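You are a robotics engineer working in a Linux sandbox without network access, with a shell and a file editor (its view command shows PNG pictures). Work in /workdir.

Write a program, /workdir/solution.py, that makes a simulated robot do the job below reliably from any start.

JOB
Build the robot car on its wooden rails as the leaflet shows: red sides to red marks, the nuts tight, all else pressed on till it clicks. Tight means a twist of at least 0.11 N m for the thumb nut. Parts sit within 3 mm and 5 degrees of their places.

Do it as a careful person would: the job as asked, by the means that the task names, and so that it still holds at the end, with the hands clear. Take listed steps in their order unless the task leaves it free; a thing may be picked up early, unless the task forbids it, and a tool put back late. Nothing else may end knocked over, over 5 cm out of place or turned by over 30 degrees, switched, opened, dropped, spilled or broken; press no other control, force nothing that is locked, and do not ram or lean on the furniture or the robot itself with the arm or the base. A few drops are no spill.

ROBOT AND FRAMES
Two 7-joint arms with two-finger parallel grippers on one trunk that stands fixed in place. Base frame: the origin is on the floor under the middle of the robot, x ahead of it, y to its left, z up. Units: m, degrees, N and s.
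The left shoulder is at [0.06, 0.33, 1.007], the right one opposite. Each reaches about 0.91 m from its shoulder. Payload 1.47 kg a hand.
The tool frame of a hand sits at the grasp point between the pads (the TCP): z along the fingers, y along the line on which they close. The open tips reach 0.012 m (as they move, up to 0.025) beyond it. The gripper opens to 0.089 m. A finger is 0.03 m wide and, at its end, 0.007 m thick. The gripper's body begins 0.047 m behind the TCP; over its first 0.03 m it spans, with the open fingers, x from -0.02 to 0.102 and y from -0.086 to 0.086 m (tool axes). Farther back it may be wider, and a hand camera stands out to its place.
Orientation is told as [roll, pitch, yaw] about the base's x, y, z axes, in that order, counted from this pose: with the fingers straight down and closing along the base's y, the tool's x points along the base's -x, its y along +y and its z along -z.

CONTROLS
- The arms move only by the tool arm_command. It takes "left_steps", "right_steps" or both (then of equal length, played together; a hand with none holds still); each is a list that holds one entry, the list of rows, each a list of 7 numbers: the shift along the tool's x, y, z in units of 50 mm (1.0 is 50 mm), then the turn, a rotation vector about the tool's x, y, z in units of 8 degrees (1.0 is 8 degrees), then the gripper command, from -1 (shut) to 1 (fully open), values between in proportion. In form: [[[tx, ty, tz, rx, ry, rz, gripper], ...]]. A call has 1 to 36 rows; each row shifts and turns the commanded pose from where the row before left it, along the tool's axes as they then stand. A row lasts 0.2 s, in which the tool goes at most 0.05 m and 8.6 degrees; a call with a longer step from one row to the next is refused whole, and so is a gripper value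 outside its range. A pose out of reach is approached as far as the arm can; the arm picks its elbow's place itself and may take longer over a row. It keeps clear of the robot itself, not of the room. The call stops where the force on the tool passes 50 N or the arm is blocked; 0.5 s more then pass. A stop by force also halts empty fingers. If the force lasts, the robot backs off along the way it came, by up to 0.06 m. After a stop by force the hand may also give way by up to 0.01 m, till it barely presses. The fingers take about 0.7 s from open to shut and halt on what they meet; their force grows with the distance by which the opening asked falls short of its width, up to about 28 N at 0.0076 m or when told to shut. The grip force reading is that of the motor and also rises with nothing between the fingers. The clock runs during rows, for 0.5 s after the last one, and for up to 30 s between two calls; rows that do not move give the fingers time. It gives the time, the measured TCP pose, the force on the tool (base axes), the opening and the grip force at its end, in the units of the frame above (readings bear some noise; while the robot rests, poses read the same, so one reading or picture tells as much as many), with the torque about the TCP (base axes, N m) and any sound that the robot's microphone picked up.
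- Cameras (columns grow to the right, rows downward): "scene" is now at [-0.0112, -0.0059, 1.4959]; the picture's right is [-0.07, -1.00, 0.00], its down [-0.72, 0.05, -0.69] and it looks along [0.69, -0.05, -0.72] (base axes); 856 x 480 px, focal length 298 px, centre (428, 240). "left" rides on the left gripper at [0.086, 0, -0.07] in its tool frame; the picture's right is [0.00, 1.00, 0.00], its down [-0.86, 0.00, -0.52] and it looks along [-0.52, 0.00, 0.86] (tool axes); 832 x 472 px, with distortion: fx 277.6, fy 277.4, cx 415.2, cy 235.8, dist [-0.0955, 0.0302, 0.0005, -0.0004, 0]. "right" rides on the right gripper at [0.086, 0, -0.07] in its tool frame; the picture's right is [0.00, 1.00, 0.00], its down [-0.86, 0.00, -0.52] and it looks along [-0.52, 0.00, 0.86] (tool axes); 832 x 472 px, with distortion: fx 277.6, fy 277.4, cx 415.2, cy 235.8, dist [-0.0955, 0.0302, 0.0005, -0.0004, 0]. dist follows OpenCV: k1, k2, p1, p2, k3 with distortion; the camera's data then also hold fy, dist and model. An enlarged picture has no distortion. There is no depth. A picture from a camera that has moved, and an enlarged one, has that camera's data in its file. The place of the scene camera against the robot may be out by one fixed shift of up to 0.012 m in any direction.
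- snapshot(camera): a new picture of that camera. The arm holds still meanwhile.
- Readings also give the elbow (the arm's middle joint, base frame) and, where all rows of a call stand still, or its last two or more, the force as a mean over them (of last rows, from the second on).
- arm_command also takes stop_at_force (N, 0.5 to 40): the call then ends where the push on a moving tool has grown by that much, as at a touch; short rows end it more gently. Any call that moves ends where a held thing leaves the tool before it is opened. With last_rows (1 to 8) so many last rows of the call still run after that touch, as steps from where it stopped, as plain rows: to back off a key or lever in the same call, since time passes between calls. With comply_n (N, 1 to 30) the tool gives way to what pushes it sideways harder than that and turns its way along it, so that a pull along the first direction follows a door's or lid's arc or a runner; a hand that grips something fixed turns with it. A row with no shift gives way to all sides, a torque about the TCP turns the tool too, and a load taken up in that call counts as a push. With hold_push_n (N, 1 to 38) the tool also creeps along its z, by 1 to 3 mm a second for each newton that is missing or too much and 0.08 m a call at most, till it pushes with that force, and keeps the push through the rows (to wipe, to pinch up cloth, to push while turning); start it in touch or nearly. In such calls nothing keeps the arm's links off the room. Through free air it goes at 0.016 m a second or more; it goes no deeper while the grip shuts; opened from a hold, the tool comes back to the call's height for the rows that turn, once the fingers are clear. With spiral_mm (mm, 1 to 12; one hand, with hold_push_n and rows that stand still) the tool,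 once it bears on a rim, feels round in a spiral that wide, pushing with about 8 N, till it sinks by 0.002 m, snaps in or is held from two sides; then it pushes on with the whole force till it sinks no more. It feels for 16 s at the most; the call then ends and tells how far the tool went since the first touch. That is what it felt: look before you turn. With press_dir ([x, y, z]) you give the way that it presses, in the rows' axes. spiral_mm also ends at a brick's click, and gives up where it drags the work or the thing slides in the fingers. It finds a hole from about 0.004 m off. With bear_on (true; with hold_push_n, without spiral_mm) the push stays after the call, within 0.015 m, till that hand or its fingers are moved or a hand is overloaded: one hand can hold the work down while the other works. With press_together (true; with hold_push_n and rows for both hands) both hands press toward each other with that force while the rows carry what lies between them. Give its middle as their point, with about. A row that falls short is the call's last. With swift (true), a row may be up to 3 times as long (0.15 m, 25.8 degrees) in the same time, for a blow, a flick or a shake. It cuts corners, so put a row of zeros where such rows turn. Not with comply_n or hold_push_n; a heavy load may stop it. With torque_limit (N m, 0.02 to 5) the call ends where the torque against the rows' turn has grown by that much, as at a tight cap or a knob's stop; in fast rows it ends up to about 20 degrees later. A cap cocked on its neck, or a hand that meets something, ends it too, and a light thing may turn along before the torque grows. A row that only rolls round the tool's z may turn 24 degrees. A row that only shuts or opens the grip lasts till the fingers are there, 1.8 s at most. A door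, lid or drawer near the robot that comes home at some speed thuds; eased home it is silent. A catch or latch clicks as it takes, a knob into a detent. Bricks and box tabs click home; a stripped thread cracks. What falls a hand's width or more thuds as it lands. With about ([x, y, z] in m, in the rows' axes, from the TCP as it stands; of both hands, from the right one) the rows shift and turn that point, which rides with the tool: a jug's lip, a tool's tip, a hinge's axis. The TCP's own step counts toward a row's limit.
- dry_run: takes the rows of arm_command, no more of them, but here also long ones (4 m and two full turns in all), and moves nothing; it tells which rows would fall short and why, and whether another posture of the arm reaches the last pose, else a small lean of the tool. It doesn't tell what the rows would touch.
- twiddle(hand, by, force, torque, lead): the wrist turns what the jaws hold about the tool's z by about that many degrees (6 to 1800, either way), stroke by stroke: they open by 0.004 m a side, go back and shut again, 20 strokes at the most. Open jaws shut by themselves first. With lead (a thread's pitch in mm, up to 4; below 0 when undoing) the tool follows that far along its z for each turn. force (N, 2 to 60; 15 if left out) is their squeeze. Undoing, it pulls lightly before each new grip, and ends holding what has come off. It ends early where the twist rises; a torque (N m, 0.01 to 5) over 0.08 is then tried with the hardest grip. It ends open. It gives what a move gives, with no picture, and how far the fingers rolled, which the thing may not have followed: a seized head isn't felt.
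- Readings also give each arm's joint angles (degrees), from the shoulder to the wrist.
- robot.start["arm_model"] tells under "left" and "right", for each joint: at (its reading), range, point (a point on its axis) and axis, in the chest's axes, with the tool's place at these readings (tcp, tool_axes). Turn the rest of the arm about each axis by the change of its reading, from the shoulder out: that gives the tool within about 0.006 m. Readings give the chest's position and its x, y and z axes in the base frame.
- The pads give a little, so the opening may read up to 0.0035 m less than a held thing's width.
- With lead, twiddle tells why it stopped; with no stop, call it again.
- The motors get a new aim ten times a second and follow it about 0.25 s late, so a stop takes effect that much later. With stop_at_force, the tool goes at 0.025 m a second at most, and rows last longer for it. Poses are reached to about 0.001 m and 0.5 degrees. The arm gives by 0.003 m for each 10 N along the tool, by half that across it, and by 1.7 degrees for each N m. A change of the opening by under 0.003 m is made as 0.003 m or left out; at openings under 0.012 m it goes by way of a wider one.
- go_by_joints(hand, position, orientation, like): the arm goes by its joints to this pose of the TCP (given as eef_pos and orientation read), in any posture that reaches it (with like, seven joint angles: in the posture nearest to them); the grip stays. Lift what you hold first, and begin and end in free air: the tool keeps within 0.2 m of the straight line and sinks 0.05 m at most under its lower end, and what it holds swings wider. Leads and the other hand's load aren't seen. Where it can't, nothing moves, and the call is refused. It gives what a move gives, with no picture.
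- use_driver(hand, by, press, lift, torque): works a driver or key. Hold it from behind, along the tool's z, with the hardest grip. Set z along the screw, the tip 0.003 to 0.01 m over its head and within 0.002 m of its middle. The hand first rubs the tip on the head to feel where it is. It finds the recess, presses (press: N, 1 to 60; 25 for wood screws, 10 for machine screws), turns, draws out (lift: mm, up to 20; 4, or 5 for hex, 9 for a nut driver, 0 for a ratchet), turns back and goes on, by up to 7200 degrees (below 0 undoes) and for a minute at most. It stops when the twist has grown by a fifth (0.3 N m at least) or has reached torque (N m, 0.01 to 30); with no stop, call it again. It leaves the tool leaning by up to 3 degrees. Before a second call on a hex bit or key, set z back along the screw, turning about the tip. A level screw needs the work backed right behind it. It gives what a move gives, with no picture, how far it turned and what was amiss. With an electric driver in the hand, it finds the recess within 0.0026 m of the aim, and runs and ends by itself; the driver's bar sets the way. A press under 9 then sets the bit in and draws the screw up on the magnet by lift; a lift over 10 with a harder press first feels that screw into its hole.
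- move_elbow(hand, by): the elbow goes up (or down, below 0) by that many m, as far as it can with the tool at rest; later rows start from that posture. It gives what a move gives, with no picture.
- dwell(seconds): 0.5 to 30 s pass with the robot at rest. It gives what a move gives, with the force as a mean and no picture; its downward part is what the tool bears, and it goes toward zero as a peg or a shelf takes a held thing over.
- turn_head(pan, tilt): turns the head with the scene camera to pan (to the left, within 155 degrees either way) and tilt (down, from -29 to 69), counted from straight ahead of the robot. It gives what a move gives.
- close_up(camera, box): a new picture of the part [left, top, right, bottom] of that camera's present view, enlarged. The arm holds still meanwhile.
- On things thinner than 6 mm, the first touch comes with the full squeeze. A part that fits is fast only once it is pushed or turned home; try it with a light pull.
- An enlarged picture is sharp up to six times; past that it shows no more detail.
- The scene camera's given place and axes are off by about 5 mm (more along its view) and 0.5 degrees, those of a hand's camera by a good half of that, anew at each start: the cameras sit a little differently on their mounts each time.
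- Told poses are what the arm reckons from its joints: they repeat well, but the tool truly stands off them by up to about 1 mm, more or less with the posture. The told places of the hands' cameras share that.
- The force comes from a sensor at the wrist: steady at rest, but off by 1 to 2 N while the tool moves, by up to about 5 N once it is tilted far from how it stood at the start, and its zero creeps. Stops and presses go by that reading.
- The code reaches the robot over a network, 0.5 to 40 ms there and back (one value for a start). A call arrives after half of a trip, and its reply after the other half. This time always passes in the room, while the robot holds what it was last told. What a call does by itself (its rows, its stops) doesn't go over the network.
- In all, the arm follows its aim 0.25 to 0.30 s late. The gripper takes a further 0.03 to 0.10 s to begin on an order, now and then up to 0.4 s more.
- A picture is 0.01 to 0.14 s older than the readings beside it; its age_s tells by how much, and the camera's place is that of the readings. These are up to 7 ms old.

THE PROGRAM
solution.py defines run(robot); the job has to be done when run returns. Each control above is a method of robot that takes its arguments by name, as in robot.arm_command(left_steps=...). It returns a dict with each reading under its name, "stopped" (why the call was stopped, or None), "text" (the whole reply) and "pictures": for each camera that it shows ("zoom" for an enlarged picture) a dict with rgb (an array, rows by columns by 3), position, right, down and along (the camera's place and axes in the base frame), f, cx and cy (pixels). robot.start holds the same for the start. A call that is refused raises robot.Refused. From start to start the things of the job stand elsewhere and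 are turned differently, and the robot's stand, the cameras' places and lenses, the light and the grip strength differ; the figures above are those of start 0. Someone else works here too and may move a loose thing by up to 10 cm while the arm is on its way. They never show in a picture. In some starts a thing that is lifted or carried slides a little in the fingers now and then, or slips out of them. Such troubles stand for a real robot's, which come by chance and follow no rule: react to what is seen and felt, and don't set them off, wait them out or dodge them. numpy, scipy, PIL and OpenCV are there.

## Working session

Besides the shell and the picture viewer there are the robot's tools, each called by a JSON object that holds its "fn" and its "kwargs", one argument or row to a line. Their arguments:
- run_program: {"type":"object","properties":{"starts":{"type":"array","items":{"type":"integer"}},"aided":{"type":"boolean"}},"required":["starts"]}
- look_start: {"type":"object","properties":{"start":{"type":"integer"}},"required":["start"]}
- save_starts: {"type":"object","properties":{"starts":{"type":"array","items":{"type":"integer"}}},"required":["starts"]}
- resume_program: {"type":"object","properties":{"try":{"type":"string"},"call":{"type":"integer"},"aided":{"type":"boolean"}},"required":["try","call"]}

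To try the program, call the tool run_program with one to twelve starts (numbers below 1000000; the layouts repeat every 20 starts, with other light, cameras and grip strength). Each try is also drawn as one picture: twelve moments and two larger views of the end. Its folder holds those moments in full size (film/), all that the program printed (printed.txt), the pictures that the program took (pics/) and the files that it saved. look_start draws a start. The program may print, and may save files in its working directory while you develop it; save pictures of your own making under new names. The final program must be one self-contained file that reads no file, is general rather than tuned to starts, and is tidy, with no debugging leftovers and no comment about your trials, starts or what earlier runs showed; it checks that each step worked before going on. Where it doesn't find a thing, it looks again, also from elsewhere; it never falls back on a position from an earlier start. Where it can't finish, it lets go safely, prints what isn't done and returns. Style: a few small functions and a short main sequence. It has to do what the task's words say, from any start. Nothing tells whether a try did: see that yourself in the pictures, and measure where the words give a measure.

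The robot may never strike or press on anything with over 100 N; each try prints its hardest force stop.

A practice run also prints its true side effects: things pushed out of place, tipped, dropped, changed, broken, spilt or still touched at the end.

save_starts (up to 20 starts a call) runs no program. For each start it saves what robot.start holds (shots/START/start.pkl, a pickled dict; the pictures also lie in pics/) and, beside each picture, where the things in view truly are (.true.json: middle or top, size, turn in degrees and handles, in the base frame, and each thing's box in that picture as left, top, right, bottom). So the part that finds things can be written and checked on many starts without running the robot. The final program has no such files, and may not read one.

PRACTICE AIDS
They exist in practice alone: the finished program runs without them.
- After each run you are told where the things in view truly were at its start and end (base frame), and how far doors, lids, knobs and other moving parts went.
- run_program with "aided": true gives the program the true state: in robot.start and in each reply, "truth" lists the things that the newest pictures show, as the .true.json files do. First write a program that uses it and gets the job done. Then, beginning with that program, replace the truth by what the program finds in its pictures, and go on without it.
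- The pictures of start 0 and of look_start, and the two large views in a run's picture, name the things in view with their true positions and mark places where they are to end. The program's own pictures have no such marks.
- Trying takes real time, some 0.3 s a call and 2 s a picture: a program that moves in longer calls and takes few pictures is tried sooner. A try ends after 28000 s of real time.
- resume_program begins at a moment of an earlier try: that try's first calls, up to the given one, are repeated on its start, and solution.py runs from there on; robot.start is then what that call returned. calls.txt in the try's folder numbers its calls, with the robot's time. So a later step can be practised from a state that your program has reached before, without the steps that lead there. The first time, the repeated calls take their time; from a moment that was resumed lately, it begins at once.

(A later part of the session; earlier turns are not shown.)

```bash
cd /workdir; cat src/hand.py src/plan.py
```

```text
# ---------------------------------------------------------------- the hands

MOUNT = shift(86, 0, -70) @ turn(-24.4, -24.41, 87.55)  # a hand's camera in its tool frame, as told
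OPEN = 89


class Trouble(Exception):
    """A step that did not work."""


def fell_short(reply):
    return any('out of reach' in key for key in reply)


class Hand:
    """One arm with its gripper and camera."""

    def __init__(self, robot, name, readings):
        self.robot, self.name, self.readings = robot, name, readings
        self.side = 1 if name == 'left' else -1
        self.lens, self.model = robot.start['pictures'][name], robot.start['arm_model'][name]
        self.shoulder = np.array([60, 330 * self.side, 1007])
        self.opening = OPEN
        self.part = None  # the kind of part that it holds
        self.held, self.source = None, None  # that part's pose in the tool frame, and where it lay
        self.clicks = 0
        self.correction = np.eye(4)  # from the told camera to the true one
        self.bias = np.zeros(3)  # of the TCP's reading against the steadier place of the camera
        self.aim, self.looks = self.pose, 0  # the commanded pose, and how many pictures bear it out

    def read(self, what):
        return np.array(self.readings[f'{self.name}_{what}'])

    @property
    def pose(self):
        pose = shift(*1000 * self.read('eef_pos') + self.bias)
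        pose[:3, :3] = (Rotation.from_euler('xyz', self.read('orientation'), degrees=True).as_matrix()
                        @ np.diag([-1, 1, -1]))
        return pose

    @property
    def gap(self):
        return 1000 * float(self.read('finger_gap'))

    @property
    def holding(self):
        return self.read('grip_force') > 8 and self.gap > self.opening + 3

    def rows(self, poses, openings=None):
        """The rows that lead from the commanded pose through these poses."""
        steps = [twist(inv(a) @ b) for a, b in zip([self.aim, *poses], poses)]
        return [[*map(float, six[:3] / 50), *map(float, six[3:] / 8), float(2 * opening / OPEN - 1)]
                for six, opening in zip(steps, openings or itertools.repeat(self.opening))]

    def play(self, poses, openings=None, **options):
        """Run through the poses, a row each, and keep track of the commanded pose."""
        for first in range(0, len(poses), 36):
            way = [self.aim, *poses[first:first + 36]]
            rows = self.rows(way[1:], openings and openings[first:])
            reply = self.robot.arm_command(**{self.name + '_steps': [rows]}, **options)
            self.readings.update(reply)
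            DEV.reply(self, reply, options)  # dev
            self.aim = way[-1]
            self.clicks += any(sound in str(reply.get('heard')) for sound in ('snap', 'click'))
            if 'lies on the row' in str(reply['stopped']):
                fine = [a @ untwist(k / 20 * twist(inv(a) @ b)) for a, b in zip(way, way[1:]) for k in range(21)]
                self.aim = min(fine, key=lambda pose: np.linalg.norm(twist(inv(pose) @ self.pose)))
            elif reply['stopped'] or fell_short(reply) or 'hold_push_n' in options:
                self.aim, self.looks = self.pose, 0
            if 'left the tool' in str(reply['stopped']):
                raise Trouble('the part has slipped out of the fingers')
            if reply['stopped'] or fell_short(reply):
                self.looks = 0
                break
        return reply

    def way(self, poses, stride=45.0, swing=7.5):
        """Even steps along the straight lines through these poses."""
        way = []
        for start, end in zip([self.aim, *poses], poses):
            six = twist(inv(start) @ end)
            count = int(np.ceil(max(np.linalg.norm(six[:3]) / stride, np.linalg.norm(six[3:]) / swing)))
            way += [start @ untwist(six * (k + 1) / count) for k in range(count)]
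        return way

    def move(self, *poses, stride=45.0, settle=0, **options):
        if np.linalg.norm((poses[-1] - self.aim)[:3, 3]) > 100:
            self.looks = 0
        return self.play(self.way(poses, stride) + [poses[-1]] * settle or [self.aim], **options)

    def go(self, *poses, **options):
        """A move that has to reach its end."""
        reply = self.move(*poses, **options)
        if reply['stopped'] or fell_short(reply):
            raise Trouble(reply['stopped'] or f'the {self.name} arm does not reach that far')

    def reaches(self, poses):
        reply = self.robot.dry_run(**{self.name + '_steps': [self.rows(poses)]})
        if 'every row is in reach' not in reply['text']: DEV.log('   dry', reply['text'][:300])  # dev
        return 'every row is in reach' in reply['text']

    def press(self, way, force, poses=None, **options):
        """Push with this force along a way in the base frame."""
        way = [float(v) for v in self.aim[:3, :3].T @ unit(np.array(way, float))]
        self.play(poses or [self.aim] * 6, hold_push_n=force, press_dir=way, **options)

    def grip(self, opening):
        self.opening = min(opening, OPEN)
        self.play([self.aim] * 2)

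    def look(self, centre, radius):
        """An enlarged picture that shows this much about a point."""
        x, y, depth = place(inv(self.aim @ MOUNT @ self.correction), centre)
        lens, spread = self.lens, (x * x + y * y) / depth ** 2
        scale = lens['f'] * (1 + lens['dist'][0] * spread + lens['dist'][1] * spread ** 2) / depth
        size = np.array(lens['rgb'].shape[1::-1])
        half = np.clip(radius * lens['f'] / depth / size[1], 1 / 12, 1 / 2) * size
        middle = np.clip([lens['cx'] + x * scale, lens['cy'] + y * scale], half, size - half)
        reply = self.robot.close_up(camera=self.name, box=[int(v) for v in (*middle - half, *middle + half)])
        view = View(reply['pictures']['zoom'], self.correction)
        view.tool = view.told @ inv(MOUNT)
        view.hand = [(fingers(self.gap) + linkage(self.gap), view.tool)]
        self.looks += 1
        DEV.drift = twist(inv(self.aim) @ view.tool)  # dev
        self.bias += (view.tool - self.pose)[:3, 3] / min(self.looks, 3)
        self.aim = self.aim @ untwist(twist(inv(self.aim) @ view.tool) / min(self.looks, 3))
        DEV.view(self, view)  # dev
        return view

    def turn_round(self):
        """Roll the wrist, the way its last joint allows, till the camera is on the far side."""
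        sense = np.sign(np.dot(self.model['axis'][6], self.model['tool_axes'][2]))
        angle, joint = twist(inv(self.aim) @ leaning(0))[5], self.read('joint angles')[6]
        angle = min((angle - 360, angle, angle + 360), key=lambda a: abs(joint + sense * a))
        self.play([self.aim @ turn(z=angle * k / 12) for k in range(1, 13)])

    def calibrate(self):
        """Find where the camera truly sits, from its picture of the fingers."""
        for opening, slack in (60, 4), (24, 0.5):
            self.grip(opening)
            view = self.look(place(self.aim, [0, 0, 8]), 27)
            seen, found = fit(view, fingers(self.gap), view.tool, [slack] * 3 + [0.15] * 3,
                              [(linkage(self.gap), view.tool)])
            self.correction = inv(MOUNT) @ inv(seen) @ view.pose
            DEV.log('calibrate', self.name, twist(self.correction), found)  # dev


# ---------------------------------------------------------------- choosing how to take a part

GAPE = 10  # by how much the fingers stand wider than the part
Move = collections.namedtuple('Move', 'cost hand pose grasp width goal')  # takes a part from pose to goal


@functools.cache
def pinches(kind):
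    """All ways to pinch the part: the tool's poses in its frame, the widths, and how poor each hold is."""
    radius, cell = np.linalg.norm(kind.size) / 2, max(1.2, kind.size.max() / 60)
    span = np.arange(-radius, radius, cell)
    grid = np.array([(x, 0, z) for x in span for z in span])
    tips = np.array([(x, z) for x in np.arange(-radius - 8, radius + 9, 3 * cell) for z in span])
    poses, widths, costs = [], [], []
    for frame in shift(*kind.centre) @ np.array([turn(), turn(z=90), turn(x=90)]):
        out = np.array([5000 - first_hit([(kind.solids, np.eye(4))], eye, unit(place(frame, grid) - eye))[0]
                        for eye in place(frame, [(0, 5000, 0), (0, -5000, 0)])])
        cells, out = place(frame, grid[np.isfinite(out).all(axis=0)]), out[:, None, np.isfinite(out).all(axis=0)]
        for hand in frame @ spins(1):
            flat = place(inv(hand), cells)[:, ::2]
            across, ahead = abs(flat[:, 0] - tips[:, :1]), flat[:, 1] - tips[:, 1:]
            faces = np.where((across < 17.5) & (ahead < 1.5), out, -99).max(axis=2)
            touch = (across < 14) & (ahead < -2) & (ahead > -36) & (out > faces[..., None] - 0.7).all(axis=0)
            area, width = touch.sum(axis=1) * cell ** 2, faces.sum(axis=0)
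            for k in np.flatnonzero((area > 10) & (width < 78) & ~((across < 32) & (ahead < -62)).any(axis=1)):
                pose = hand @ shift(tips[k, 0], (faces[0, k] - faces[1, k]) / 2, tips[k, 1] - tip_reach(width[k]))
                lever = np.linalg.norm(flat[touch[k]].mean(axis=0) - place(inv(hand), kind.weight)[::2])
                poses += [pose, pose * [-1, -1, 1, 1]]
                widths += [width[k]] * 2
                costs += [0.8 * np.exp(-area[k] / 40) + lever / 60] * 2
    return np.array(poses), np.array(widths), np.array(costs)


def hand_boxes(width):
    """The room that the hand takes to grip this width: middles and half sizes in the tool frame."""
    tip, half = tip_reach(width), (width + GAPE) / 2
    boxes = [(-13.5, 13.5, half + 7, -20, tip), (-15.8, 15.8, half + 7, -20, tip - 2.3),
             (-8, 8, half + 14, -20, tip - 11.5), (-18, 18, half + 28, -47, tip - 33),
             (-28, 28, 86, -82, -47), (-56, 40, 50, -290, -82), (0, 108, 22, -100, -60)]
    x0, x1, y, z0, z1 = np.moveaxis([np.broadcast_arrays(*row, tip)[:5] for row in boxes], 0, -1)
    return np.stack([x0 + x1, 0 * y, z0 + z1], -1) / 2, np.stack([x1 - x0, 2 * y, z1 - z0], -1) / 2


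def hand_lowest(poses, widths):
    middles, halves = hand_boxes(widths)
    up = poses[..., None, 2, :3]
    return (middles * up - halves * abs(up)).sum(axis=-1).min(axis=-1) + poses[..., 2, 3]


def hand_gaps(pose, width, points):
    """How far each point stays outside the hand."""
    middles, halves = hand_boxes(width)
    return (abs(place(inv(pose), points)[:, None] - middles) - halves).max(axis=2).min(axis=1)


def strain(hand, poses, widths, mat):
    """How awkward these poses are for the hand; infinite where it can't be there."""
    x, y, z = np.einsum('nij,ni->jn', poses[:, :3, :3], hand.shoulder - 70 * UP - poses[:, :3, 3])
    stretch = np.hypot(np.hypot(x, y) - 76, z + 247)
    turned, wrist = angle(poses, leaning(25)), poses[:, 1, 3] - 247 * poses[:, 1, 2]
    possible = ((stretch < 643) & (turned < 115) & (poses[:, 2, 2] < -0.1) & (abs(poses[:, 2, 1]) < 0.7)
                & (abs(wrist) < 420) & (hand.side * wrist > -150) & (hand_lowest(poses, widths) > mat + 0.8))
    return np.where(possible, 0.6 * (turned / 110) ** 2 + np.maximum(stretch - 600, 0) / 300, np.inf)


def shell(solids):
    """Points on the top and the sides of some solids, as if they reached down to the mat."""
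    eye, grid = 5000 * UP, np.dstack([*np.mgrid[-100:101:2.5, -90:91:2.5], np.zeros((81, 73))])
    tops = np.fmax(5000 - first_hit([(solids, np.eye(4))], eye, unit(grid.reshape(-1, 3) - eye))[0], -RAILS)
    tops = tops.reshape(grid.shape[:2])
    feet = np.maximum(cv2.erode(tops, np.ones((3, 3))) - 1, 2 - RAILS)
    return np.vstack([(grid + (tops - drop)[..., None] * UP)[tops - drop > feet] for drop in range(0, 170, 5)])


def clutter(views, known, car):
    """Points over the mat where no picture shows a free line of sight, other than through known things."""
    ground = np.array([(x, y, -RAILS) for x in range(-200, 160, 4) for y in range(-440, 441, 4)])
    covers = [cv2.dilate(view.cover(known + view.hand), np.ones((3, 3)), iterations=int(view.f / 250)) for view in views]
    points = []
    for height in 5, 14, 23, 33, 47, 61:
        level, votes = place(car, ground + height * UP), []
        for view, cover in zip(views, covers):
            free = view.masks['mat'] | view.masks['wood'] * (height > 10) | ~view.masks['black'] & (height > 40)
            pixels = view.pixels(level)
            votes.append(np.where(view.shows(level) & (view.at(cover, pixels) == 0), view.at(free, pixels), -1.0))
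        points.append(level[np.max(votes, axis=0) == 0])
    return np.vstack(points)


def unfitness(kind, pose):
    """How much handling a part that lies like this needs till it stands the right way round."""
    turns = pose @ kind.alike
    ahead = np.where(turns[:, 2, 2] > 0.9, turns[:, 0, 0], turns[:, 0, 2])
    return np.min(3 * np.round(np.arccos(turns[:, 2, 2].clip(-1, 1)) / np.pi * 2, 2) + np.arccos(ahead.clip(-1, 1)) / 2)


class Planner:
    """Chooses a hand and a hold for a loose part: one that sets it on the car if there is any,
    else one that puts it down on the mat in a better way."""

    def __init__(self, kind, pose, seat, mat, car_points, clutter_points, failed):
        self.kind, self.pose, self.seat, self.mat, self.failed = kind, pose, seat, mat, failed
        self.points, self.hard = np.vstack([car_points, clutter_points]), len(car_points)
        self.tree, self.middle = cKDTree(self.points), car_points[:, 1].mean()

    def crowding(self, pose, width):
        """How much is in the hand's way; infinite where it would meet the car."""
        near = np.array(self.tree.query_ball_point(place(pose, [0, 0, -60]), 135), int)
        gaps = hand_gaps(pose, width, self.points[near])
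        if (gaps[near < self.hard] < 0.7).any():
            return np.inf
        return 0.25 * np.sqrt(np.clip(1 - gaps / 3, 0, 1).sum())

    def holds(self, hand, grasps, widths, costs):
        """Those of the grasps that the hand can take, as arrays: part's pose, grasp, width, cost."""
        poses = np.repeat(self.pose @ self.kind.alike, len(grasps), axis=0)
        picks = DICE.permutation(len(poses))[:60000]
        poses, picks = poses[picks], picks % len(grasps)
        grasps, widths = grasps[picks], widths[picks]
        costs, good = costs[picks] + strain(hand, poses @ grasps, widths, self.mat), []
        costs += max(0, hand.side * (self.middle - self.pose[1, 3])) / 400
        for k in np.flatnonzero(costs < np.inf)[:4000]:
            tool = poses[k] @ grasps[k]
            costs[k] += self.crowding(tool, widths[k])
            costs[k] += 1.5 * sum(np.linalg.norm(twist(inv(old) @ tool) * [1, 1, 1, .4, .4, .4]) < 10 for old in self.failed)
            good += [k] * (costs[k] < np.inf).item()
            if len(good) == 1500:
                break
        return poses[good], grasps[good], widths[good], costs[good]

    def places(self, hand):
        """Poses for the part on roomy spots of the mat, with their costs."""
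        def cost(spot):
            tools = np.array([shift(*spot + 35 * UP) @ leaning(lean) for lean in (-25, 0, 65)])
            room = self.tree.query(spot + 5 * UP)[0] - self.kind.size.max() / 2
            return (np.sum(np.minimum([self.crowding(tool, 50) for tool in tools], 4) / 8)
                    + np.minimum(strain(hand, tools, 50, self.mat - 20), 1).sum() / 2 + max(25 - room, 0) / 10
                    + np.linalg.norm(spot - self.pose[:3, 3]) / 1500 + np.linalg.norm(spot - self.seat[:3, 3]) / 1000)

        spots = [np.array([x, hand.side * y, self.mat]) for x in range(500, 800, 20) for y in range(-100, 380, 20)]
        for price, spot in sorted(((cost(spot), spot) for spot in spots), key=lambda pair: pair[0])[:4:3]:
            for pose in (shift(*spot) @ spins(2)[:, None] @ self.kind.lies @ shift(*-self.kind.centre)).reshape(-1, 4, 4):
                yield lifted(pose, self.mat - self.kind.lowest(pose)), 1.2 + price + unfitness(self.kind, pose)

    def moves(self, hand, holds, goals, usual=False):
        """The best pairs of a hold and a goal."""
        poses, grasps, widths, costs = holds
        goals = list(goals) if len(poses) else []
        table = np.array([price + costs + strain(hand, goal @ grasps, widths, self.mat) for goal, price in goals])
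        for j, k in zip(*np.unravel_index(np.argsort(table, axis=None)[:200], (len(goals), len(poses)))):
            cost = table[j, k] + (0 if usual else self.crowding(goals[j][0] @ grasps[k], widths[k]))
            if cost < np.inf:
                yield Move(cost, hand, poses[k], grasps[k], widths[k], goals[j][0])

    def choices(self, hands):
        """Some good moves, the best first."""
        kind, count = self.kind, len(self.kind.grasps)
        usual = kind.grasps, np.full(count, float(kind.width)), 0.15 * np.arange(count)
        moves = [move for hand in hands for move in self.moves(hand, self.holds(hand, *usual), [(self.seat, 0)], True)]
        yield from sorted((move for move in moves if move.cost < 1.6), key=lambda move: move.cost)[:12]
        for hand in hands:
            holds = self.holds(hand, *pinches(kind))
            moves += self.moves(hand, holds, self.places(hand))
            if kind.back[2] and kind.clicks:
                moves += self.moves(hand, holds, [(self.seat, 7 if kind.lies[:, 2, 2].max() > 0.9 else 2)])
        yield from sorted(moves, key=lambda move: move.cost)[:60:3]
```

```bash
cd /workdir; cat src/job.py
```

```text
# ---------------------------------------------------------------- the job

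CLEAR = 97  # this high over the mat, one passes over everything but the antenna on the car
CIRCLE = np.array([(np.cos(a), np.sin(a)) for a in np.arange(10) * np.pi / 4] + [(0, 0)] * 2)
VIEWPOINTS = (0, 0), (40, -80), (-30, 60)
TIGHT = 0.125  # N m
DECK_SEAT = shift(17, 0, 36)
STEPS = ([(LEFT_MOTOR, shift(49.6, 35, 0)), (RIGHT_MOTOR, shift(49.6, -35, 0))]
         + [(STRAP, shift(39.1, 35 * s, 1)) for s in SIDES]
         + [(PACK, shift(-17, 0, 2)), (DRIVER, shift(-52, 0, 3.3)), (LIGHTS, shift(-84.2, 0, 2))]
         + [(SPACER, shift(x, y, 0)) for x, y in STUDS] + [(DECK, DECK_SEAT)]
         + [(NUT, shift(x, y, 39)) for x, y in STUDS]
         + [(RECEIVER, DECK_SEAT @ shift(-12, 0, 5)), (ANTENNA, DECK_SEAT @ shift(48, 0, 14))]
         + [(LEFT_WHEEL, shift(57.1, 68.5, 11.2)), (RIGHT_WHEEL, shift(57.1, -68.5, 11.2))])


class Job:
    def __init__(self, robot):
        readings = dict(robot.start)
        self.hands = [Hand(robot, name, readings) for name in ('left', 'right')]
        self.car = None
        self.frame = list(CHASSIS)  # the solids by which the car is measured
        self.built = []  # the other solids on it
        self.shell = shell(self.frame)
        self.views = []  # the latest pictures of the mat

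    @property
    def mat(self):
        return self.car[2, 3] - RAILS

    @property
    def whole(self):
        return self.frame + self.built, self.car

    def other(self, hand):
        return self.hands[hand is self.hands[0]]

    def add(self, kind, seat):
        (self.frame if kind is DECK else self.built).extend(solid.moved(seat) for solid in kind.solids)
        self.shell = shell(self.frame + self.built)

    # ---- getting about

    def safe_height(self, hand, poses):
        """A height at which the hand and its load clear everything at these poses."""
        poses = np.array([at_height(pose, 0) for pose in poses])
        low = hand_lowest(poses, hand.gap).min()
        height = self.mat + CLEAR - (min(low, hand.part.lowest(poses @ hand.held).min()) if hand.part else low)
        tall = place(self.car, self.shell[self.shell[:, 2] > CLEAR - RAILS - 3])
        while any((hand_gaps(lifted(pose, height), max(hand.gap, hand.opening), tall) < 6).any() for pose in poses):
            height += 8
        return height

    def travel(self, hand, pose, **options):
        """Go to a pose by way of a safe height."""
        height = self.safe_height(hand, [hand.aim, *hand.way([pose], 25, 15)])
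        hand.go(*[at_height(end, max(height, end[2, 3])) for end in (hand.aim, pose)], pose, **options)

    def park(self, hand, aside=(0, 0)):
        """Go to the lookout over this hand's side of the mat."""
        x, y, z = self.car[:3, 3] if self.car is not None else (700, 0, 790)
        pose = shift(x - 135 + aside[0], np.clip(y + (230 + aside[1]) * hand.side, -370, 370), z + 255) @ leaning(22)
        if np.linalg.norm(twist(inv(pose) @ hand.aim)) > 10:
            (self.travel(hand, pose, settle=1) if self.car is not None else hand.go(pose, settle=1))

    def survey(self, aside=(0, 0)):
        for hand in self.hands:
            self.park(hand, aside)
        self.views = [hand.look(hand.aim[:3, 3] + [115, -70 * hand.side, -290], 185) for hand in self.hands if not hand.part]

    def get_ready(self):
        for hand in self.hands:
            hand.go(shift(470, -100 + 260 * hand.side, 1050) @ leaning(0, 180))
        for hand in self.hands:
            hand.turn_round()
            self.park(hand)
            hand.calibrate()
            hand.grip(OPEN)
        self.find_car()
        hand = self.hands[1]
        self.travel(hand, self.car @ shift(-50, 0, 110) @ leaning(25), settle=2)
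        view = hand.look(self.car[:3, 3], 100)
        car, found = self.fit_car(view, self.car, [2, 2, 3, 0.05, 0.05, 0.5])
        DEV.log('car', view.n, twist(car), found)  # dev
        self.car = level(car) if found > 0.55 else self.car

    # ---- finding things

    def fit_car(self, view, car, slack, others=(), axes=np.eye(4)):
        return fit(view, self.frame, level(car), slack, [*view.hand, (self.built, car), *others], car @ axes, 50)

    def find_car(self):
        shape, first = Shape(self.frame + self.built), self.car is None
        for aside in VIEWPOINTS:
            self.survey(aside)
            rays = [rays for view in self.views for rays in patches(view, 'orange', 200, [])]
            if rays:
                floors = (650, 900) if first else [shape.lowest(self.car)] * 2
                turns = chance_turns(3000, [np.eye(4)])
                score, car = shape.hunt(self.views, np.vstack(rays), turns[angle(turns, turn()) < 60], floors, [20, 20, 20, 0, 0, 8])
                car, found = max((self.fit_car(view, car, [2, 2, 2 if first else 0.3, 0.05, 0.05, 1])
                                  for view in self.views), key=lambda pair: pair[1])
                DEV.log('car', self.views[0].n, score, twist(car), found)  # dev
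                if score > 0.25 and found > 0.55:
                    self.car = level(car)
                    return
        raise Trouble('the car is not to be seen')

    def is_loose(self, kind, pose):
        core = place(inv(self.car) @ pose, kind.solids[0].middle)
        return not any(solid.holds(core) for solid in self.built)

    def candidates(self, kind, expected, fallen, heights):
        """What the lookouts show that may be such a part, the likeliest first."""
        def doubt(find):
            away = np.linalg.norm((find.pose - expected)[:2] @ [*kind.centre, 1])
            return away / (400 if fallen else 1500) + angle(find.pose @ kind.alike, expected).min() / 1500 - find.score

        least = max(40, np.prod(np.sort(kind.size)[:2]) / 6)
        finds = [guess([view], kind, rays, self.mat, heights)
                 for view in self.views for rays in patches(view, kind.colour, least, [self.whole])]
        finds = sorted((find for find in finds if find.score > 0.3 and self.is_loose(kind, find.pose)), key=doubt)
        DEV.log('find', kind.name, self.views[0].n, len(finds), *[f'{f.score:.2f}{place(f.pose, kind.centre).round()}' for f in finds[:4]])  # dev
        return finds[:2 if heights is None else 5]

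    def inspect(self, kind, find):
        """Measure a part in two pictures from over it."""
        middle, views = place(find.pose, kind.centre), []
        hand = self.hands[int(middle[1] < self.car[1, 3])]
        self.park(self.other(hand))
        hand.opening = OPEN
        for back, aside in (70, 40), (30, -40):
            stands = [shift(middle[0] - back - 3 * more, np.clip(middle[1] + aside * hand.side, -400, 400), 0)
                      @ leaning(26 + more) for more in (0, 8, 16, 24)]
            stands = np.array([lifted(stand, self.safe_height(hand, [stand]) + 15) for stand in stands])
            self.travel(hand, stands[np.argmax(strain(hand, lifted(stands, -70), OPEN, 0) < np.inf)], settle=2)
            views.append(hand.look(middle, kind.size.max() / 2 + 30))
        find = identify(views, kind, find, self.mat)
        DEV.log(' inspect', views[0].n, DEV.guess, place(find.pose, kind.centre), DEV.lie(find.pose), find.score); [DEV.drawn(v, find.shape, find.pose) for v in views]  # dev
        return find

    def find(self, kind, expected, fallen):
        """Look for a loose part of this kind, from ever new viewpoints."""
        enough = 0.57 if kind.size.max() < 50 else 0.47  # small things have more look-alikes
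        for aside in VIEWPOINTS:
            self.survey(aside)
            for heights in (None, ANY_HEIGHT)[fallen:]:
                for find in self.candidates(kind, expected, fallen, heights):
                    find = self.inspect(kind, find)
                    if find.score > enough and self.is_loose(kind, find.pose):
                        return find
        raise Trouble(f'no {kind.name} is to be seen')

    # ---- handling

    def pick(self, kind, shape, move):
        _, hand, pose, grasp, width, _ = move
        across = (pose @ grasp)[:3, 1]
        up = unit(UP - across * across[2])
        hand.opening = min(width + GAPE, OPEN)
        self.travel(hand, shift(*30 * up) @ pose @ grasp, stride=30, settle=2)
        middle = place(pose, kind.centre)
        view = hand.look(middle, kind.size.max() / 2 + 14)
        pose, found = fit(view, shape.solids, pose, [1.2, 1.2, 0.5, 0.1, 0.1, 1], [*view.hand, self.whole], shift(*middle))
        DEV.log('  look', view.n, place(pose, kind.centre) - middle, found)  # dev
        if found < 0.45:
            raise Trouble(f'the {kind.name} has moved')
        goal = pose @ grasp
        hand.move(shift(*25 * up) @ goal, goal, stride=5, settle=1, stop_at_force=6)
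        if np.linalg.norm((hand.aim - goal)[:3, 3]) > 3:
            raise Trouble(f'something is in the way to the {kind.name}')
        hand.grip(max(0, width - 12))
        DEV.log('  gripped', hand.gap, width, hand.read('grip_force'), hand.read('wrist_force'), (hand.pose - goal)[:3, 3])  # dev
        if abs(hand.gap - width) > 3.5:
            raise Trouble(f'the {kind.name} is not in the fingers')
        hand.part, hand.held, hand.source = kind, inv(hand.aim) @ pose, pose

    def lift(self, hand):
        if hand.move(lifted(hand.aim, 16), stride=5, stop_at_force=12)['stopped']:
            self.let_go(hand, UP)
            raise Trouble('the part is stuck')

    def put_down(self, hand, pose):
        """Lower the held part to this pose, or till it touches, and leave it there."""
        self.travel(hand, lifted(pose, 14) @ inv(hand.held), stride=25, settle=2)
        self.sight_part(hand, hand.look(place(hand.aim @ hand.held, hand.part.centre), hand.part.size.max() / 2 + 14))
        goal = pose @ inv(hand.held)
        hand.move(lifted(goal, 8), lifted(goal, -2), stride=2, settle=1, stop_at_force=2.5)
        DEV.log('  down', (hand.pose - goal)[:3, 3], hand.read('wrist_force'))  # dev
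        self.let_go(hand, UP)

    def sight_part(self, hand, view, slack=2):
        """Measure how the part sits in the fingers."""
        kind, pads = hand.part, view.tool @ shift(z=tip_reach(hand.gap) - 5)
        if not hand.holding:
            raise Trouble(f'the {kind.name} is gone from the fingers')
        fits = []
        while len(fits) < 2 and not (fits and fits[0][1] > 0.85):
            fits.append(fit(view, kind.solids, view.tool @ hand.held, np.array([0.7, 0.25, 0.7, 0.3, 1.5, 0.4]) * slack,
                            [*view.hand, self.whole], pads))
            slack = 6
        pose, found = fits[-1] if fits[-1][1] > fits[0][1] + 0.1 else fits[0]
        DEV.log('  slid', view.n, twist(inv(pads) @ pose @ inv(view.tool @ hand.held) @ pads), [round(float(f[1]), 2) for f in fits])  # dev
        if found > 0.5:
            hand.held = inv(view.tool) @ pose
        return found > 0.5

    def sight(self, hand, seat, slack):
        """Measure the held part and the car in one picture; tells whether the car was seen."""
        kind = hand.part
        ends = place(hand.aim @ hand.held, kind.centre), place(self.car @ seat, kind.centre)
        view = hand.look(np.mean(ends, axis=0), max(30, kind.size[0] / 2) + 10 + np.linalg.norm(kind.peek) / 2)
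        if not self.sight_part(hand, view, slack):
            raise Trouble(f'the {kind.name} does not sit in the fingers as it should')
        pose = view.tool @ hand.held
        car, found = self.fit_car(view, self.car, [slack, slack, 0.7, 0.1, 0.1, 0.3], [(kind.solids, pose)], seat)
        DEV.log('  sight', view.n, 'car', twist(car), found, DEV.count, 'off', twist(inv(car @ seat) @ pose))  # dev
        if found > 0.55:
            self.car = car
        return found > 0.55

    def goal(self, hand, seat, short=0.0, aside=(0, 0)):
        """The hand's pose that holds the part so far short of its seat."""
        back = hand.part.back
        return self.car @ seat @ shift(*back * short + aside @ np.eye(3)[abs(back) < 0.5]) @ inv(hand.held)

    def short(self, hand, seat):
        """How far the held part stands from its seat."""
        DEV.log('  short', twist(inv(self.car @ seat) @ hand.pose @ hand.held)[:3])  # dev
        return twist(inv(self.car @ seat) @ hand.pose @ hand.held)[:3] @ hand.part.back

    def line_up(self, hand, seat):
        """Bring the held part just before its first touch with the car."""
        kind = hand.part
        for _ in range(3):
            near = self.goal(hand, seat, kind.depth + 3, kind.peek)
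            rise = max(self.safe_height(hand, [near]) - near[2, 3], 8)
            if DEV.carry: DEV.carry(self, hand, lifted(near, rise), near)  # dev
            self.travel(hand, lifted(near, rise), stride=25, settle=2)
            if self.sight(hand, seat, 2):
                near = self.goal(hand, seat, kind.depth + 3)
                hand.go(lifted(near, rise), near, stride=10, settle=2)
                return self.sight(hand, seat, 1)
            self.find_car()
        raise Trouble(f'the place of the {kind.name} is not to be seen')

    def draw_back(self, hand, seat):
        hand.move(self.goal(hand, seat, hand.part.depth + 4), stride=3, settle=2, stop_at_force=15)

    def enter(self, hand, seat):
        """Start the part in its place. Where it lands on the rim, circle under a light push."""
        kind, way = hand.part, -self.car[:3, :3] @ hand.part.back
        for _ in range(3):
            hand.go(self.goal(hand, seat, kind.depth + 2), stride=3)
            hand.move(self.goal(hand, seat, kind.started - 1.6), stride=0.8, settle=1, stop_at_force=2.5)
            for radius in 0.6, 1.2, 1.8, 2.4, None:
                short = self.short(hand, seat)
                if short < kind.started:
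                    return
                if radius:
                    hand.press(way, 8 if kind.clicks else 3.5, [self.goal(hand, seat, short, radius * aside) for aside in CIRCLE])
            self.draw_back(hand, seat)
            self.sight(hand, seat, 1.5)
        raise Trouble(f'the {kind.name} does not go in')

    def press_home(self, hand, seat):
        kind, forces = hand.part, [14, 22, 28, 35]
        if not kind.back[2]:
            self.hold_down(self.other(hand))
            forces.pop()
        while forces and not hand.clicks and self.short(hand, seat) > -5:
            hand.press(-self.car[:3, :3] @ kind.back, forces.pop(0))
        self.short(hand, seat)  # dev
        if not hand.clicks:
            self.draw_back(hand, seat)
            raise Trouble(f'the {kind.name} does not click')

    def lower(self, hand, seat):
        for _ in range(3):
            left = self.short(hand, seat)
            if left > 3:
                hand.move(lifted(hand.aim, 2 - left), stride=4, stop_at_force=6)
        hand.move(lifted(hand.aim, -3.5), stride=1, stop_at_force=4)

    def stroke(self, hand, arc, calls):
        """Swing back with open fingers, grip the nut and turn it along the arc; gives the twist after each call."""
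        hand.grip(NUT.width + 8)
        hand.play(hand.way(arc[::-4], swing=17) + [arc[0]] * 2, swift=True)
        hand.aim = hand.pose
        hand.play([arc[0]] * 2, [hand.opening, 0])
        hand.opening = 0
        if abs(hand.gap - NUT.width) > 2.5:
            raise Trouble('the thumb nut is not between the fingers')
        twists = []
        for rows in calls:
            hand.play(rows)
            twists.append(hand.read('wrist_torque')[2])
        DEV.log('  stroke', np.array(twists), hand.read('wrist_force'), hand.gap, (hand.pose - hand.aim)[:3, 3])  # dev
        return twists

    def screw(self, hand, seat):
        """Run a nut down in strokes about its stud, then measure in short steps how tight it is."""
        stud = self.car @ seat @ shift(z=1.2)
        ahead = np.degrees(np.arctan2(*(stud[:3, 3] - hand.shoulder)[1::-1])) - heading(stud)
        hand.part = None
        for half, grasp in itertools.product(range(64, 15, -8), NUT.grasps[:2]):
            arc = [stud @ turn(z=ahead - yaw) @ grasp for yaw in range(-half, half + 1, 4)]
            if hand.reaches(arc[::4]):
                break
        arc, twists = arc[2:-2], []
        DEV.log('  screw', ahead, half, DEV.tool(arc[len(arc) // 2]))  # dev
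        hand.grip(NUT.width + 8)
        hand.go(arc[len(arc) // 2])
        while len(twists) * 4 * len(arc) < 12 * 360:
            twists += self.stroke(hand, arc, [arc[2::2]])
            if twists[-1] - np.median(twists) > 0.05:
                steps = self.stroke(hand, arc, [arc[2:-10:2]] + [[pose] * 2 for pose in arc[-10:]])
                if np.sort(steps)[-3:].mean() - np.median(twists) > TIGHT:
                    self.stroke(hand, arc, [arc[2::2]])
                    return
        raise Trouble('the thumb nut does not get tight')

    def hold_down(self, hand):
        """Bear on the deck with the finger tips, so that a push from the side doesn't shift the car."""
        pose = self.car @ shift(5, 36 * hand.side, 39) @ sideways(hand.side) @ shift(z=-tip_reach(0))
        hand.grip(0)
        self.travel(hand, lifted(pose, 12))
        hand.move(lifted(pose, -2), stride=2, stop_at_force=4)
        hand.press(-UP, 20, bear_on=True)

    def let_go(self, hand, back):
        """Ease the push, open, and draw back the way that the part came."""
        hand.part = None
        hand.move(shift(*back * np.clip(hand.read('wrist_force') @ back / 5, 0, 4)) @ hand.aim)
        hand.grip(hand.gap + 7)
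        clear = shift(*15 * back) @ hand.aim
        hand.move(clear, lifted(clear, 35), stride=12, settle=2)

    def sits(self, kind, pose, seat, short=0.0):
        """Whether the part is in its place, or at most so far short of it."""
        off = inv(self.car @ seat) @ pose @ kind.alike
        miss = off[:, :3, 3] - np.clip(off[:, :3, 3] @ kind.back, 0, short)[:, None] * kind.back
        return ((np.linalg.norm(miss, axis=1) < 2.7) & (angle(off, turn()) < (4 if len(off) < 3 else 8.5))).any()

    def check(self, hand, kind, seat):
        """Look whether the part sits in its place."""
        view = hand.look(place(self.car @ seat, kind.centre), max(45, kind.size[0] / 2 + 10))
        car, seen = self.fit_car(view, self.car, [1, 1, 0.7, 0.1, 0.1, 0.3], [(kind.solids, self.car @ seat)], seat)
        self.car = car if seen > 0.55 else self.car
        pose, found = fit(view, kind.solids, self.car @ seat, [0.7, 0.7, 1.5, 1, 1, 1], [*view.hand, self.whole])
        DEV.log('  check', view.n, twist(inv(self.car @ seat) @ pose), found, 'car', twist(car), seen)  # dev
        if found < 0.55 or not self.sits(kind, pose, seat):
            raise Trouble(f'the {kind.name} does not sit in its place')

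    def fit_on(self, hand, seat):
        kind, hand.clicks = hand.part, 0
        if not self.sits(kind, hand.aim @ hand.held, seat, kind.started):
            self.lift(hand)
            self.line_up(hand, seat)
            self.enter(hand, seat)
        (self.press_home if kind.clicks else self.lower)(hand, seat)
        if DEV.skip_screw and kind is NUT: return self.let_go(hand, UP)  # dev
        if kind is NUT:
            self.screw(hand, seat)
        self.let_go(hand, self.car[:3, :3] @ kind.back)
        if not kind.clicks:
            self.check(hand, kind, seat)

    def clear_up(self, hand):
        """After a mishap, put back what the hand still holds, and let go."""
        if hand.part and hand.holding:
            with contextlib.suppress(Trouble):
                self.put_down(hand, hand.source)
        if hand.part or hand.holding:
            self.let_go(hand, UP)

    def plan(self, kind, find, seat, failed):
        """The best move for this part that an arm can make, and whether it leads to the seat."""
        points = clutter(self.views + find.views, [self.whole, (find.shape.solids, find.pose)], self.car)
        planner = Planner(kind, find.pose, self.car @ seat, self.mat, place(self.car, self.shell), points, failed)
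        for move in planner.choices(self.hands):
            hand, start, end = move.hand, move.pose @ move.grasp, move.goal @ move.grasp
            DEV.move(kind, move, planner.seat)  # dev
            self.park(self.other(hand))
            if hand.reaches(hand.way([lifted(start, 70), start, lifted(start, 70), lifted(end, 60), end], 150, 30)):
                return move, move.goal is planner.seat
        raise Trouble(f'there is no way to take the {kind.name}')

    def do(self, kind, seat):
        """Fetch a part and fit it, however it lies and whatever befalls it on the way."""
        expected, fallen, failed = self.car @ shift(y=150 * np.sign(seat[1, 3])) @ seat, False, []
        for _ in range(16):
            find = self.find(kind, expected, fallen)
            if not kind.clicks and kind is not NUT and self.sits(kind, find.pose, seat):
                return self.add(kind, seat)
            try:
                move, direct = self.plan(kind, find, seat, failed)
                failed.append(move.pose @ move.grasp)
                self.pick(kind, find.shape, move)
                failed.pop()
                fallen = True
                if direct:
                    expected = move.goal
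                    self.fit_on(move.hand, seat)
                    return self.add(kind, seat)
                self.lift(move.hand)
                self.put_down(move.hand, move.goal)
                expected = move.goal
            except Trouble as trouble:
                DEV.log('TROUBLE', kind.name, trouble)  # dev
                for hand in self.hands:
                    expected = hand.pose @ hand.held if hand.part else expected
                    self.clear_up(hand)
                self.find_car()
        raise Trouble('too many attempts')

    def stand_clear(self):
        for hand in self.hands:
            with contextlib.suppress(Trouble):
                self.clear_up(hand)
                self.park(hand)


def run(robot):
    job, steps = Job(robot), list(STEPS)
    try:
        job.get_ready()
        while steps:
            job.do(*steps[0])
            del steps[0]
    except (Trouble, robot.Refused) as trouble:
        print(f'Stopped: {trouble}. Not fitted: {", ".join(kind.name for kind, _ in steps)}.')
    job.stand_clear()
```

```bash
cd /workdir; cat src/dev.py dev/go.py dev/x_skip.py dev/x_drop.py dev/vp.py dev/steps.py; ls dev runs; df -h . | tail -1
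```

```text
import time, pickle
from PIL import Image
np.set_printoptions(precision=2, suppress=True, linewidth=200)
class DEV:
    n = 0; last = None; clock = 0; quiet = False; t0 = time.time(); lines = []
    @staticmethod
    def log(*a):
        with open('log.txt', 'a') as f: print(f'[{DEV.clock:.0f}]', *[np.round(x, 2) if isinstance(x, float) else x for x in a], file=f)
    @staticmethod
    def reply(hand, r, options):
        DEV.clock = r['clock']
        extra = {k: v for k, v in r.items() if not k.startswith(('left_', 'right_', 'chest', 'head', 'text', 'pict', 'clock', 'stopped', 'truth', 'arm_model')) and 'joints allow' not in k and 'so far' not in k}
        if ('hold_push_n' in options or 'torque_limit' in options or extra or r['stopped']) and not DEV.quiet:
            DEV.log('   ', hand.name[0], {k: v for k, v in options.items() if k not in ('press_dir', 'about')}, hand.pose[:3, 3], 'F', hand.read('wrist_force'), 'T', hand.read('wrist_torque'), 'gap', hand.gap, (r['stopped'] or '')[8:75], extra)
    @staticmethod
    def view(hand, view):
        DEV.n += 1; view.n = DEV.n; view.marks = view.rgb.copy()
        pickle.dump(dict(jpg=cv2.imencode('.png', view.rgb)[1], f=view.f, centre=view.centre, told=view.told, pose=view.pose, gap=getattr(hand, 'gap', 0), hand=getattr(hand, 'name', 'scene')), open(f'v{view.n:03d}.pkl', 'wb'))
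    @staticmethod
    def fitted(view, points, offsets):
        if not hasattr(view, 'marks'): return
        for (u, v), o in zip(view.pixels(points), offsets):
            cv2.circle(view.marks, (int(round(u)), int(round(v))), 1, (255, 0, 255) if abs(o) < .35 else (0, 255, 0), -1)
        if hasattr(view, 'n'): Image.fromarray(view.marks).save(f'v{view.n:03d}.jpg', quality=88)
    @staticmethod
    def tool(p):
        lean = np.degrees(np.arctan2(p[2, 0], -p[2, 2])); yaw = np.degrees(np.arctan2(p[0, 1], -p[1, 1]))
        return f'({p[0, 3]:.0f},{p[1, 3]:.0f},{p[2, 3]:.0f} lean {lean:.0f} yaw {yaw:.0f} roll {np.degrees(np.arcsin(p[2, 1])):.0f})'
    @staticmethod
    def lie(p):
        k = abs(p[2, :3]).argmax(); a = (k + 1) % 3 if k != 2 else 0; a = 2 if k != 2 else 0
        return f'up {"+" if p[2, k] > 0 else "-"}{"xyz"[k]} tilt {np.degrees(np.arccos(min(1, abs(p[2, k])))):.0f} {"xyz"[a]}@{np.degrees(np.arctan2(p[1, a], p[0, a])):.0f}'
    @staticmethod
    def move(kind, m, seat):
        DEV.log('  plan', m.hand.name, m.cost, 'w', m.width, 'at', DEV.tool(m.pose @ m.grasp), 'to', 'seat' if m.goal is seat else (place(m.goal, kind.centre)[:2], DEV.lie(m.goal)), DEV.tool(m.goal @ m.grasp))
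    @staticmethod
    def drawn(view, shape, pose):
        for u, w in view.pixels(outlines(view.pose[:3, 3], np.linalg.norm(shape.size) / 80, shape.solids, pose)[0]): cv2.circle(view.marks, (int(u), int(w)), 1, (255, 0, 255), -1)
        Image.fromarray(view.marks).save(f'v{view.n:03d}.jpg', quality=88)
    count = 0; carry = None; skip_screw = False; press = {}; calls = 0; first = 0; last_step = 99; state = None; hook = None
    @staticmethod
    def save(job, k):
        st = dict(call=DEV.calls, car=job.car.tolist(), hands={s: dict(correction=h.correction.tolist(), opening=h.opening, bias=h.bias.tolist(), aim=h.aim.tolist(), lens={a: h.lens[a] for a in ('f', 'cx', 'cy', 'dist')}, model=h.model) for s, h in zip(SIDES, job.hands)}, extra=getattr(job, 'dev_extra', None))
        pickle.dump(st, open(f'state{k}.pkl', 'wb'))
        DEV.log(f'=== {k} call {DEV.calls} wall {time.time() - DEV.t0:.0f}')
class Counting:
    def __init__(self, robot):
        self.robot, self.Refused, self.start = robot, robot.Refused, dict(robot.start)
    def __getattr__(self, name):
        def call(**kw):
            DEV.calls += 1
            return getattr(self.robot, name)(**kw)
        return call
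def run(robot):
    robot = Counting(robot)
    st = DEV.state
    if st:
        DEV.calls = st['call']
        robot.start['pictures'] = {n: dict(st['hands'][s]['lens'], rgb=np.zeros((472, 832, 3))) for s, n in ((1, 'left'), (-1, 'right'))}
        robot.start['arm_model'] = {n: st['hands'][s]['model'] for s, n in ((1, 'left'), (-1, 'right'))}
        if 'left_eef_pos' not in robot.start: robot.start.update({k: v for k, v in robot.dwell(seconds=0.5).items() if k != 'pictures'})
    job = Job(robot)
    if st:
        job.car = np.array(st['car'])
        for s, h in zip(SIDES, job.hands):
            h.correction, h.opening, h.bias = np.array(st['hands'][s]['correction']), st['hands'][s]['opening'], np.array(st['hands'][s]['bias'])
            h.aim = np.array(st['hands'][s].get('aim', h.pose))
        for kind, seat in STEPS[:DEV.first]: job.add(kind, seat)
    else:
        job.get_ready()
    if DEV.hook: return DEV.hook(job)
    try:
        for k, (kind, seat) in enumerate(STEPS):
            if DEV.first <= k:
                DEV.save(job, k)
                if k > DEV.last_step: break
                job.do(kind, seat)
    except Trouble as t:
        print('FAILED', k, kind.name, t); DEV.log('FAILED', k, kind.name, t)
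    job.stand_clear()
# usage: go.py LAST [rundir FIRST] [extra.py ...]  -> builds solution.py for a (resumed) dev run
import sys,pickle,subprocess
a=[x for x in sys.argv[1:] if not x.endswith('.py')]; extra=[x for x in sys.argv[1:] if x.endswith('.py')]
s=f'DEV.last_step = {a[0]}\n'
if len(a)>1:
    st=pickle.load(open(f'runs/{a[1]}/state{a[2]}.pkl','rb'))
    s+=f'from numpy import array\nDEV.first = {int(a[2].rstrip("abcdefgh"))}\nDEV.state = {st!r}\n'
    print('resume',a[1],'call',st['call'])
open('/tmp/x_go.py','w').write(s)
subprocess.run(['python3','build.py','/tmp/x_go.py',*extra])
DEV.skip_screw = True
DEV.skip_screw = True
def hook(job):
    import random, os, json
    robot = job.hands[1].robot
    seed = int(abs(robot.start['left_eef_pos'][0] * 1e4) + 1e3 * robot.start['pictures']['left']['f']) % 100000
    rnd = random.Random(seed)
    first = rnd.choice([0, 0, 1, 2, 2, 3, 4, 4, 5, 6, 7, 9, 11, 12, 15, 16, 16, 17])
    DEV.log('seed', seed, 'first', first)
    for k, (kind, seat) in enumerate(STEPS[:first]):
        DEV.save(job, k); job.do(kind, seat)
    todo = [first] + rnd.sample(range(first + 1, 20), min(5, 19 - first))
    for k in todo:
        kind, seat = STEPS[k]
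        DEV.save(job, k)
        try:
            before = [job.survey(h).n for h in job.hands.values()]
            hand, pose = job.find(kind, np.sign(seat[1, 3]))
            held = job.pick(hand, kind, pose)
        except Trouble as t:
            DEV.log('TROUBLE', t); continue
        near = job.goal(kind, held, seat, kind.depth + 3)
        height = max(job.mat + CLEAR + 25, near[2, 3] + 8)
        way = hand.way([at_height(hand.aim, height), at_height(near, height), near], stride=20)
        cut = rnd.randrange(max(1, len(way) - 6), len(way)) if k == first else rnd.randrange(1, len(way))
        way = way[:cut + 3]
        hand.play(way, [hand.opening] * cut + [min(kind.width + 25, OPEN)] * 3)
        hand.opening = OPEN if kind.width > 50 else kind.width + 25
        drop = hand.pose[:3, 3]
        hand.go(lifted(hand.aim, 60), settle=8)
        after = [job.survey(h).n for h in job.hands.values()]
        r = robot.snapshot(camera='scene'); truth = r['truth'] + robot.snapshot(camera=hand.name)['truth']
        truth = {t['name'] + str(np.round(t['centre'], 3)): t for t in truth}
        old = getattr(DEV, 'truth', None) or robot.start['truth']
        rec = dict(k=k, first=first, kind=kind.name, before=before, after=after, drop=drop, car=job.car, truth=list(truth.values()), cut=cut, picked=pose, hand=hand.name)
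        DEV.truth = list(truth.values())
        word = {'left motor': 'gear motor', 'right motor': 'gear motor', 'left wheel': 'wheel', 'right wheel': 'wheel', 'strap': 'strap'}.get(kind.name, kind.name)
        same = [t for t in truth.values() if word in t['name']]
        seen = getattr(DEV, 'seen', [])
        same.sort(key=lambda t: np.linalg.norm(1000 * np.array(t['centre'][:2]) - drop[:2]) + 1000 * any(np.linalg.norm(np.array(t['centre']) - o['centre']) < .004 for o in old if word in o['name']) + 500 * any(np.linalg.norm(1000 * np.array(t['centre']) - place(job.car @ s, kk.centre)) < 16 for kk, s in STEPS[:first] if kk.name.split()[-1] == kind.name.split()[-1]))
        c = 1000 * np.array(same[0]['centre']) if same else drop - [0, 0, 100]
        rec['centre'] = c
        DEV.log('DROP', k, kind.name, 'cut', cut, len(way), 'from', drop, 'to', c, same and {a: same[0].get(a) for a in ('yaw', 'tilt')})
        rec['zoom'] = [h.look(c, kind.size.max() / 2 + (25 if same else 55)).n for h in job.hands.values()]
        rec['close'] = []
        h = job.hands[1 if c[1] > job.car[1, 3] else -1]
        for dy in (-45, 45):
            try:
                job.travel(h, shift(c[0] - 50, c[1] + dy, job.mat + 150) @ leaning(28), settle=2)
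                rec['close'].append(h.look(c, kind.size.max() / 2 + (25 if same else 55)).n)
            except Trouble as t: DEV.log('TROUBLE', t)
        job.park(h)
        pickle.dump(rec, open(f'drop{k}.pkl', 'wb'))
DEV.hook = hook
# usage: vp.py out cols scale run n n n ...   (pkl views -> montage)
import sys,pickle,cv2,numpy as np
from PIL import Image
out,cols,sc=sys.argv[1],int(sys.argv[2]),float(sys.argv[3]); ims=[]; run=None
for a in sys.argv[4:]:
    if not a.rstrip('m').isdigit(): run=a; continue
    if a.endswith('m'): ims.append(Image.open(f'/workdir/runs/{run}/v{int(a[:-1]):03d}.jpg').convert('RGB'))
    else: ims.append(Image.fromarray(cv2.imdecode(pickle.load(open(f'/workdir/runs/{run}/v{int(a):03d}.pkl','rb'))['jpg'],1)))
w,h=int(max(i.width for i in ims)*sc),int(max(i.height for i in ims)*sc)
W=Image.new('RGB',(w*cols,h*((len(ims)+cols-1)//cols)))
for k,i in enumerate(ims): W.paste(i.resize((int(i.width*sc),int(i.height*sc)),Image.LANCZOS),((k%cols)*w,(k//cols)*h))
W.save(out)
# usage: steps.py RUNPREFIX STEP pattern [width] : lines of that step matching the pattern, for every start
import sys,glob,re
pre,step,pat=sys.argv[1:4]; w=int(sys.argv[4]) if len(sys.argv)>4 else 150
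for d in sorted(glob.glob(f'/workdir/runs/{pre}*'),key=lambda d:int(d.split('start')[1])):
    k=None; out=[]
    for l in open(d+'/log.txt'):
        m=re.search(r'=== (\d+)',l)
        if m: k=m.group(1)
        elif (step=='*' or k in step.split(',')) and re.search(pat,l): out.append(f'{k}:'+re.sub(r'\s+',' ',l)[:w])
    if out: print('##',d.split('/')[-1]); print('\n'.join(out))
dev:
ba.py
base.py
bench.py
cam.py
cases.pkl
cases.py
colstat.py
confuse.py
dropmont.py
dv.py
fit005.pkl
go.py
ins.py
loadv.py
measure.py
models.py
mont.py
shorts.py
src_024
steps.py
t_car.py
t_clutter.py
t_deck.py
t_hunt.py
t_locate.py
t_masks.py
t_plan.py
t_survey.py
t_wheel.py
vp.py
x_drop.py
x_look.py
x_servo.py
x_skip.py

runs:
002_start0
003_start0
004_start0
005_start0
006_start0
007_start0
008_start1
008_start10
008_start11
008_start12
008_start2
008_start3
008_start4
008_start5
008_start6
008_start7
008_start8
008_start9
009_start1
009_start2
009_start3
009_start4
010_start2
011_start2
011_start3
011_start4
011_start5
011_start6
011_start7
012_start4
013_start3
014_start3
015_start3
016_start3
017_start3
018_start3
019_start3
020_start3
021_start3
022_start3
023_start3
024_start10
024_start11
024_start12
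024_start13
024_start14
024_start15
024_start16
024_start17
024_start18
024_start19
024_start8
024_start9
025_start11
025_start12
025_start13
025_start14
025_start15
025_start16
025_start17
025_start18
025_start8
025_start9
026_start3
027_start4
027_start5
028_start4
029_start4
029_start5
030_start20
030_start21
030_start22
030_start23
030_start29
030_start30
030_start33
030_start34
/dev/vda        252G  6.8G   75G   9% /
```

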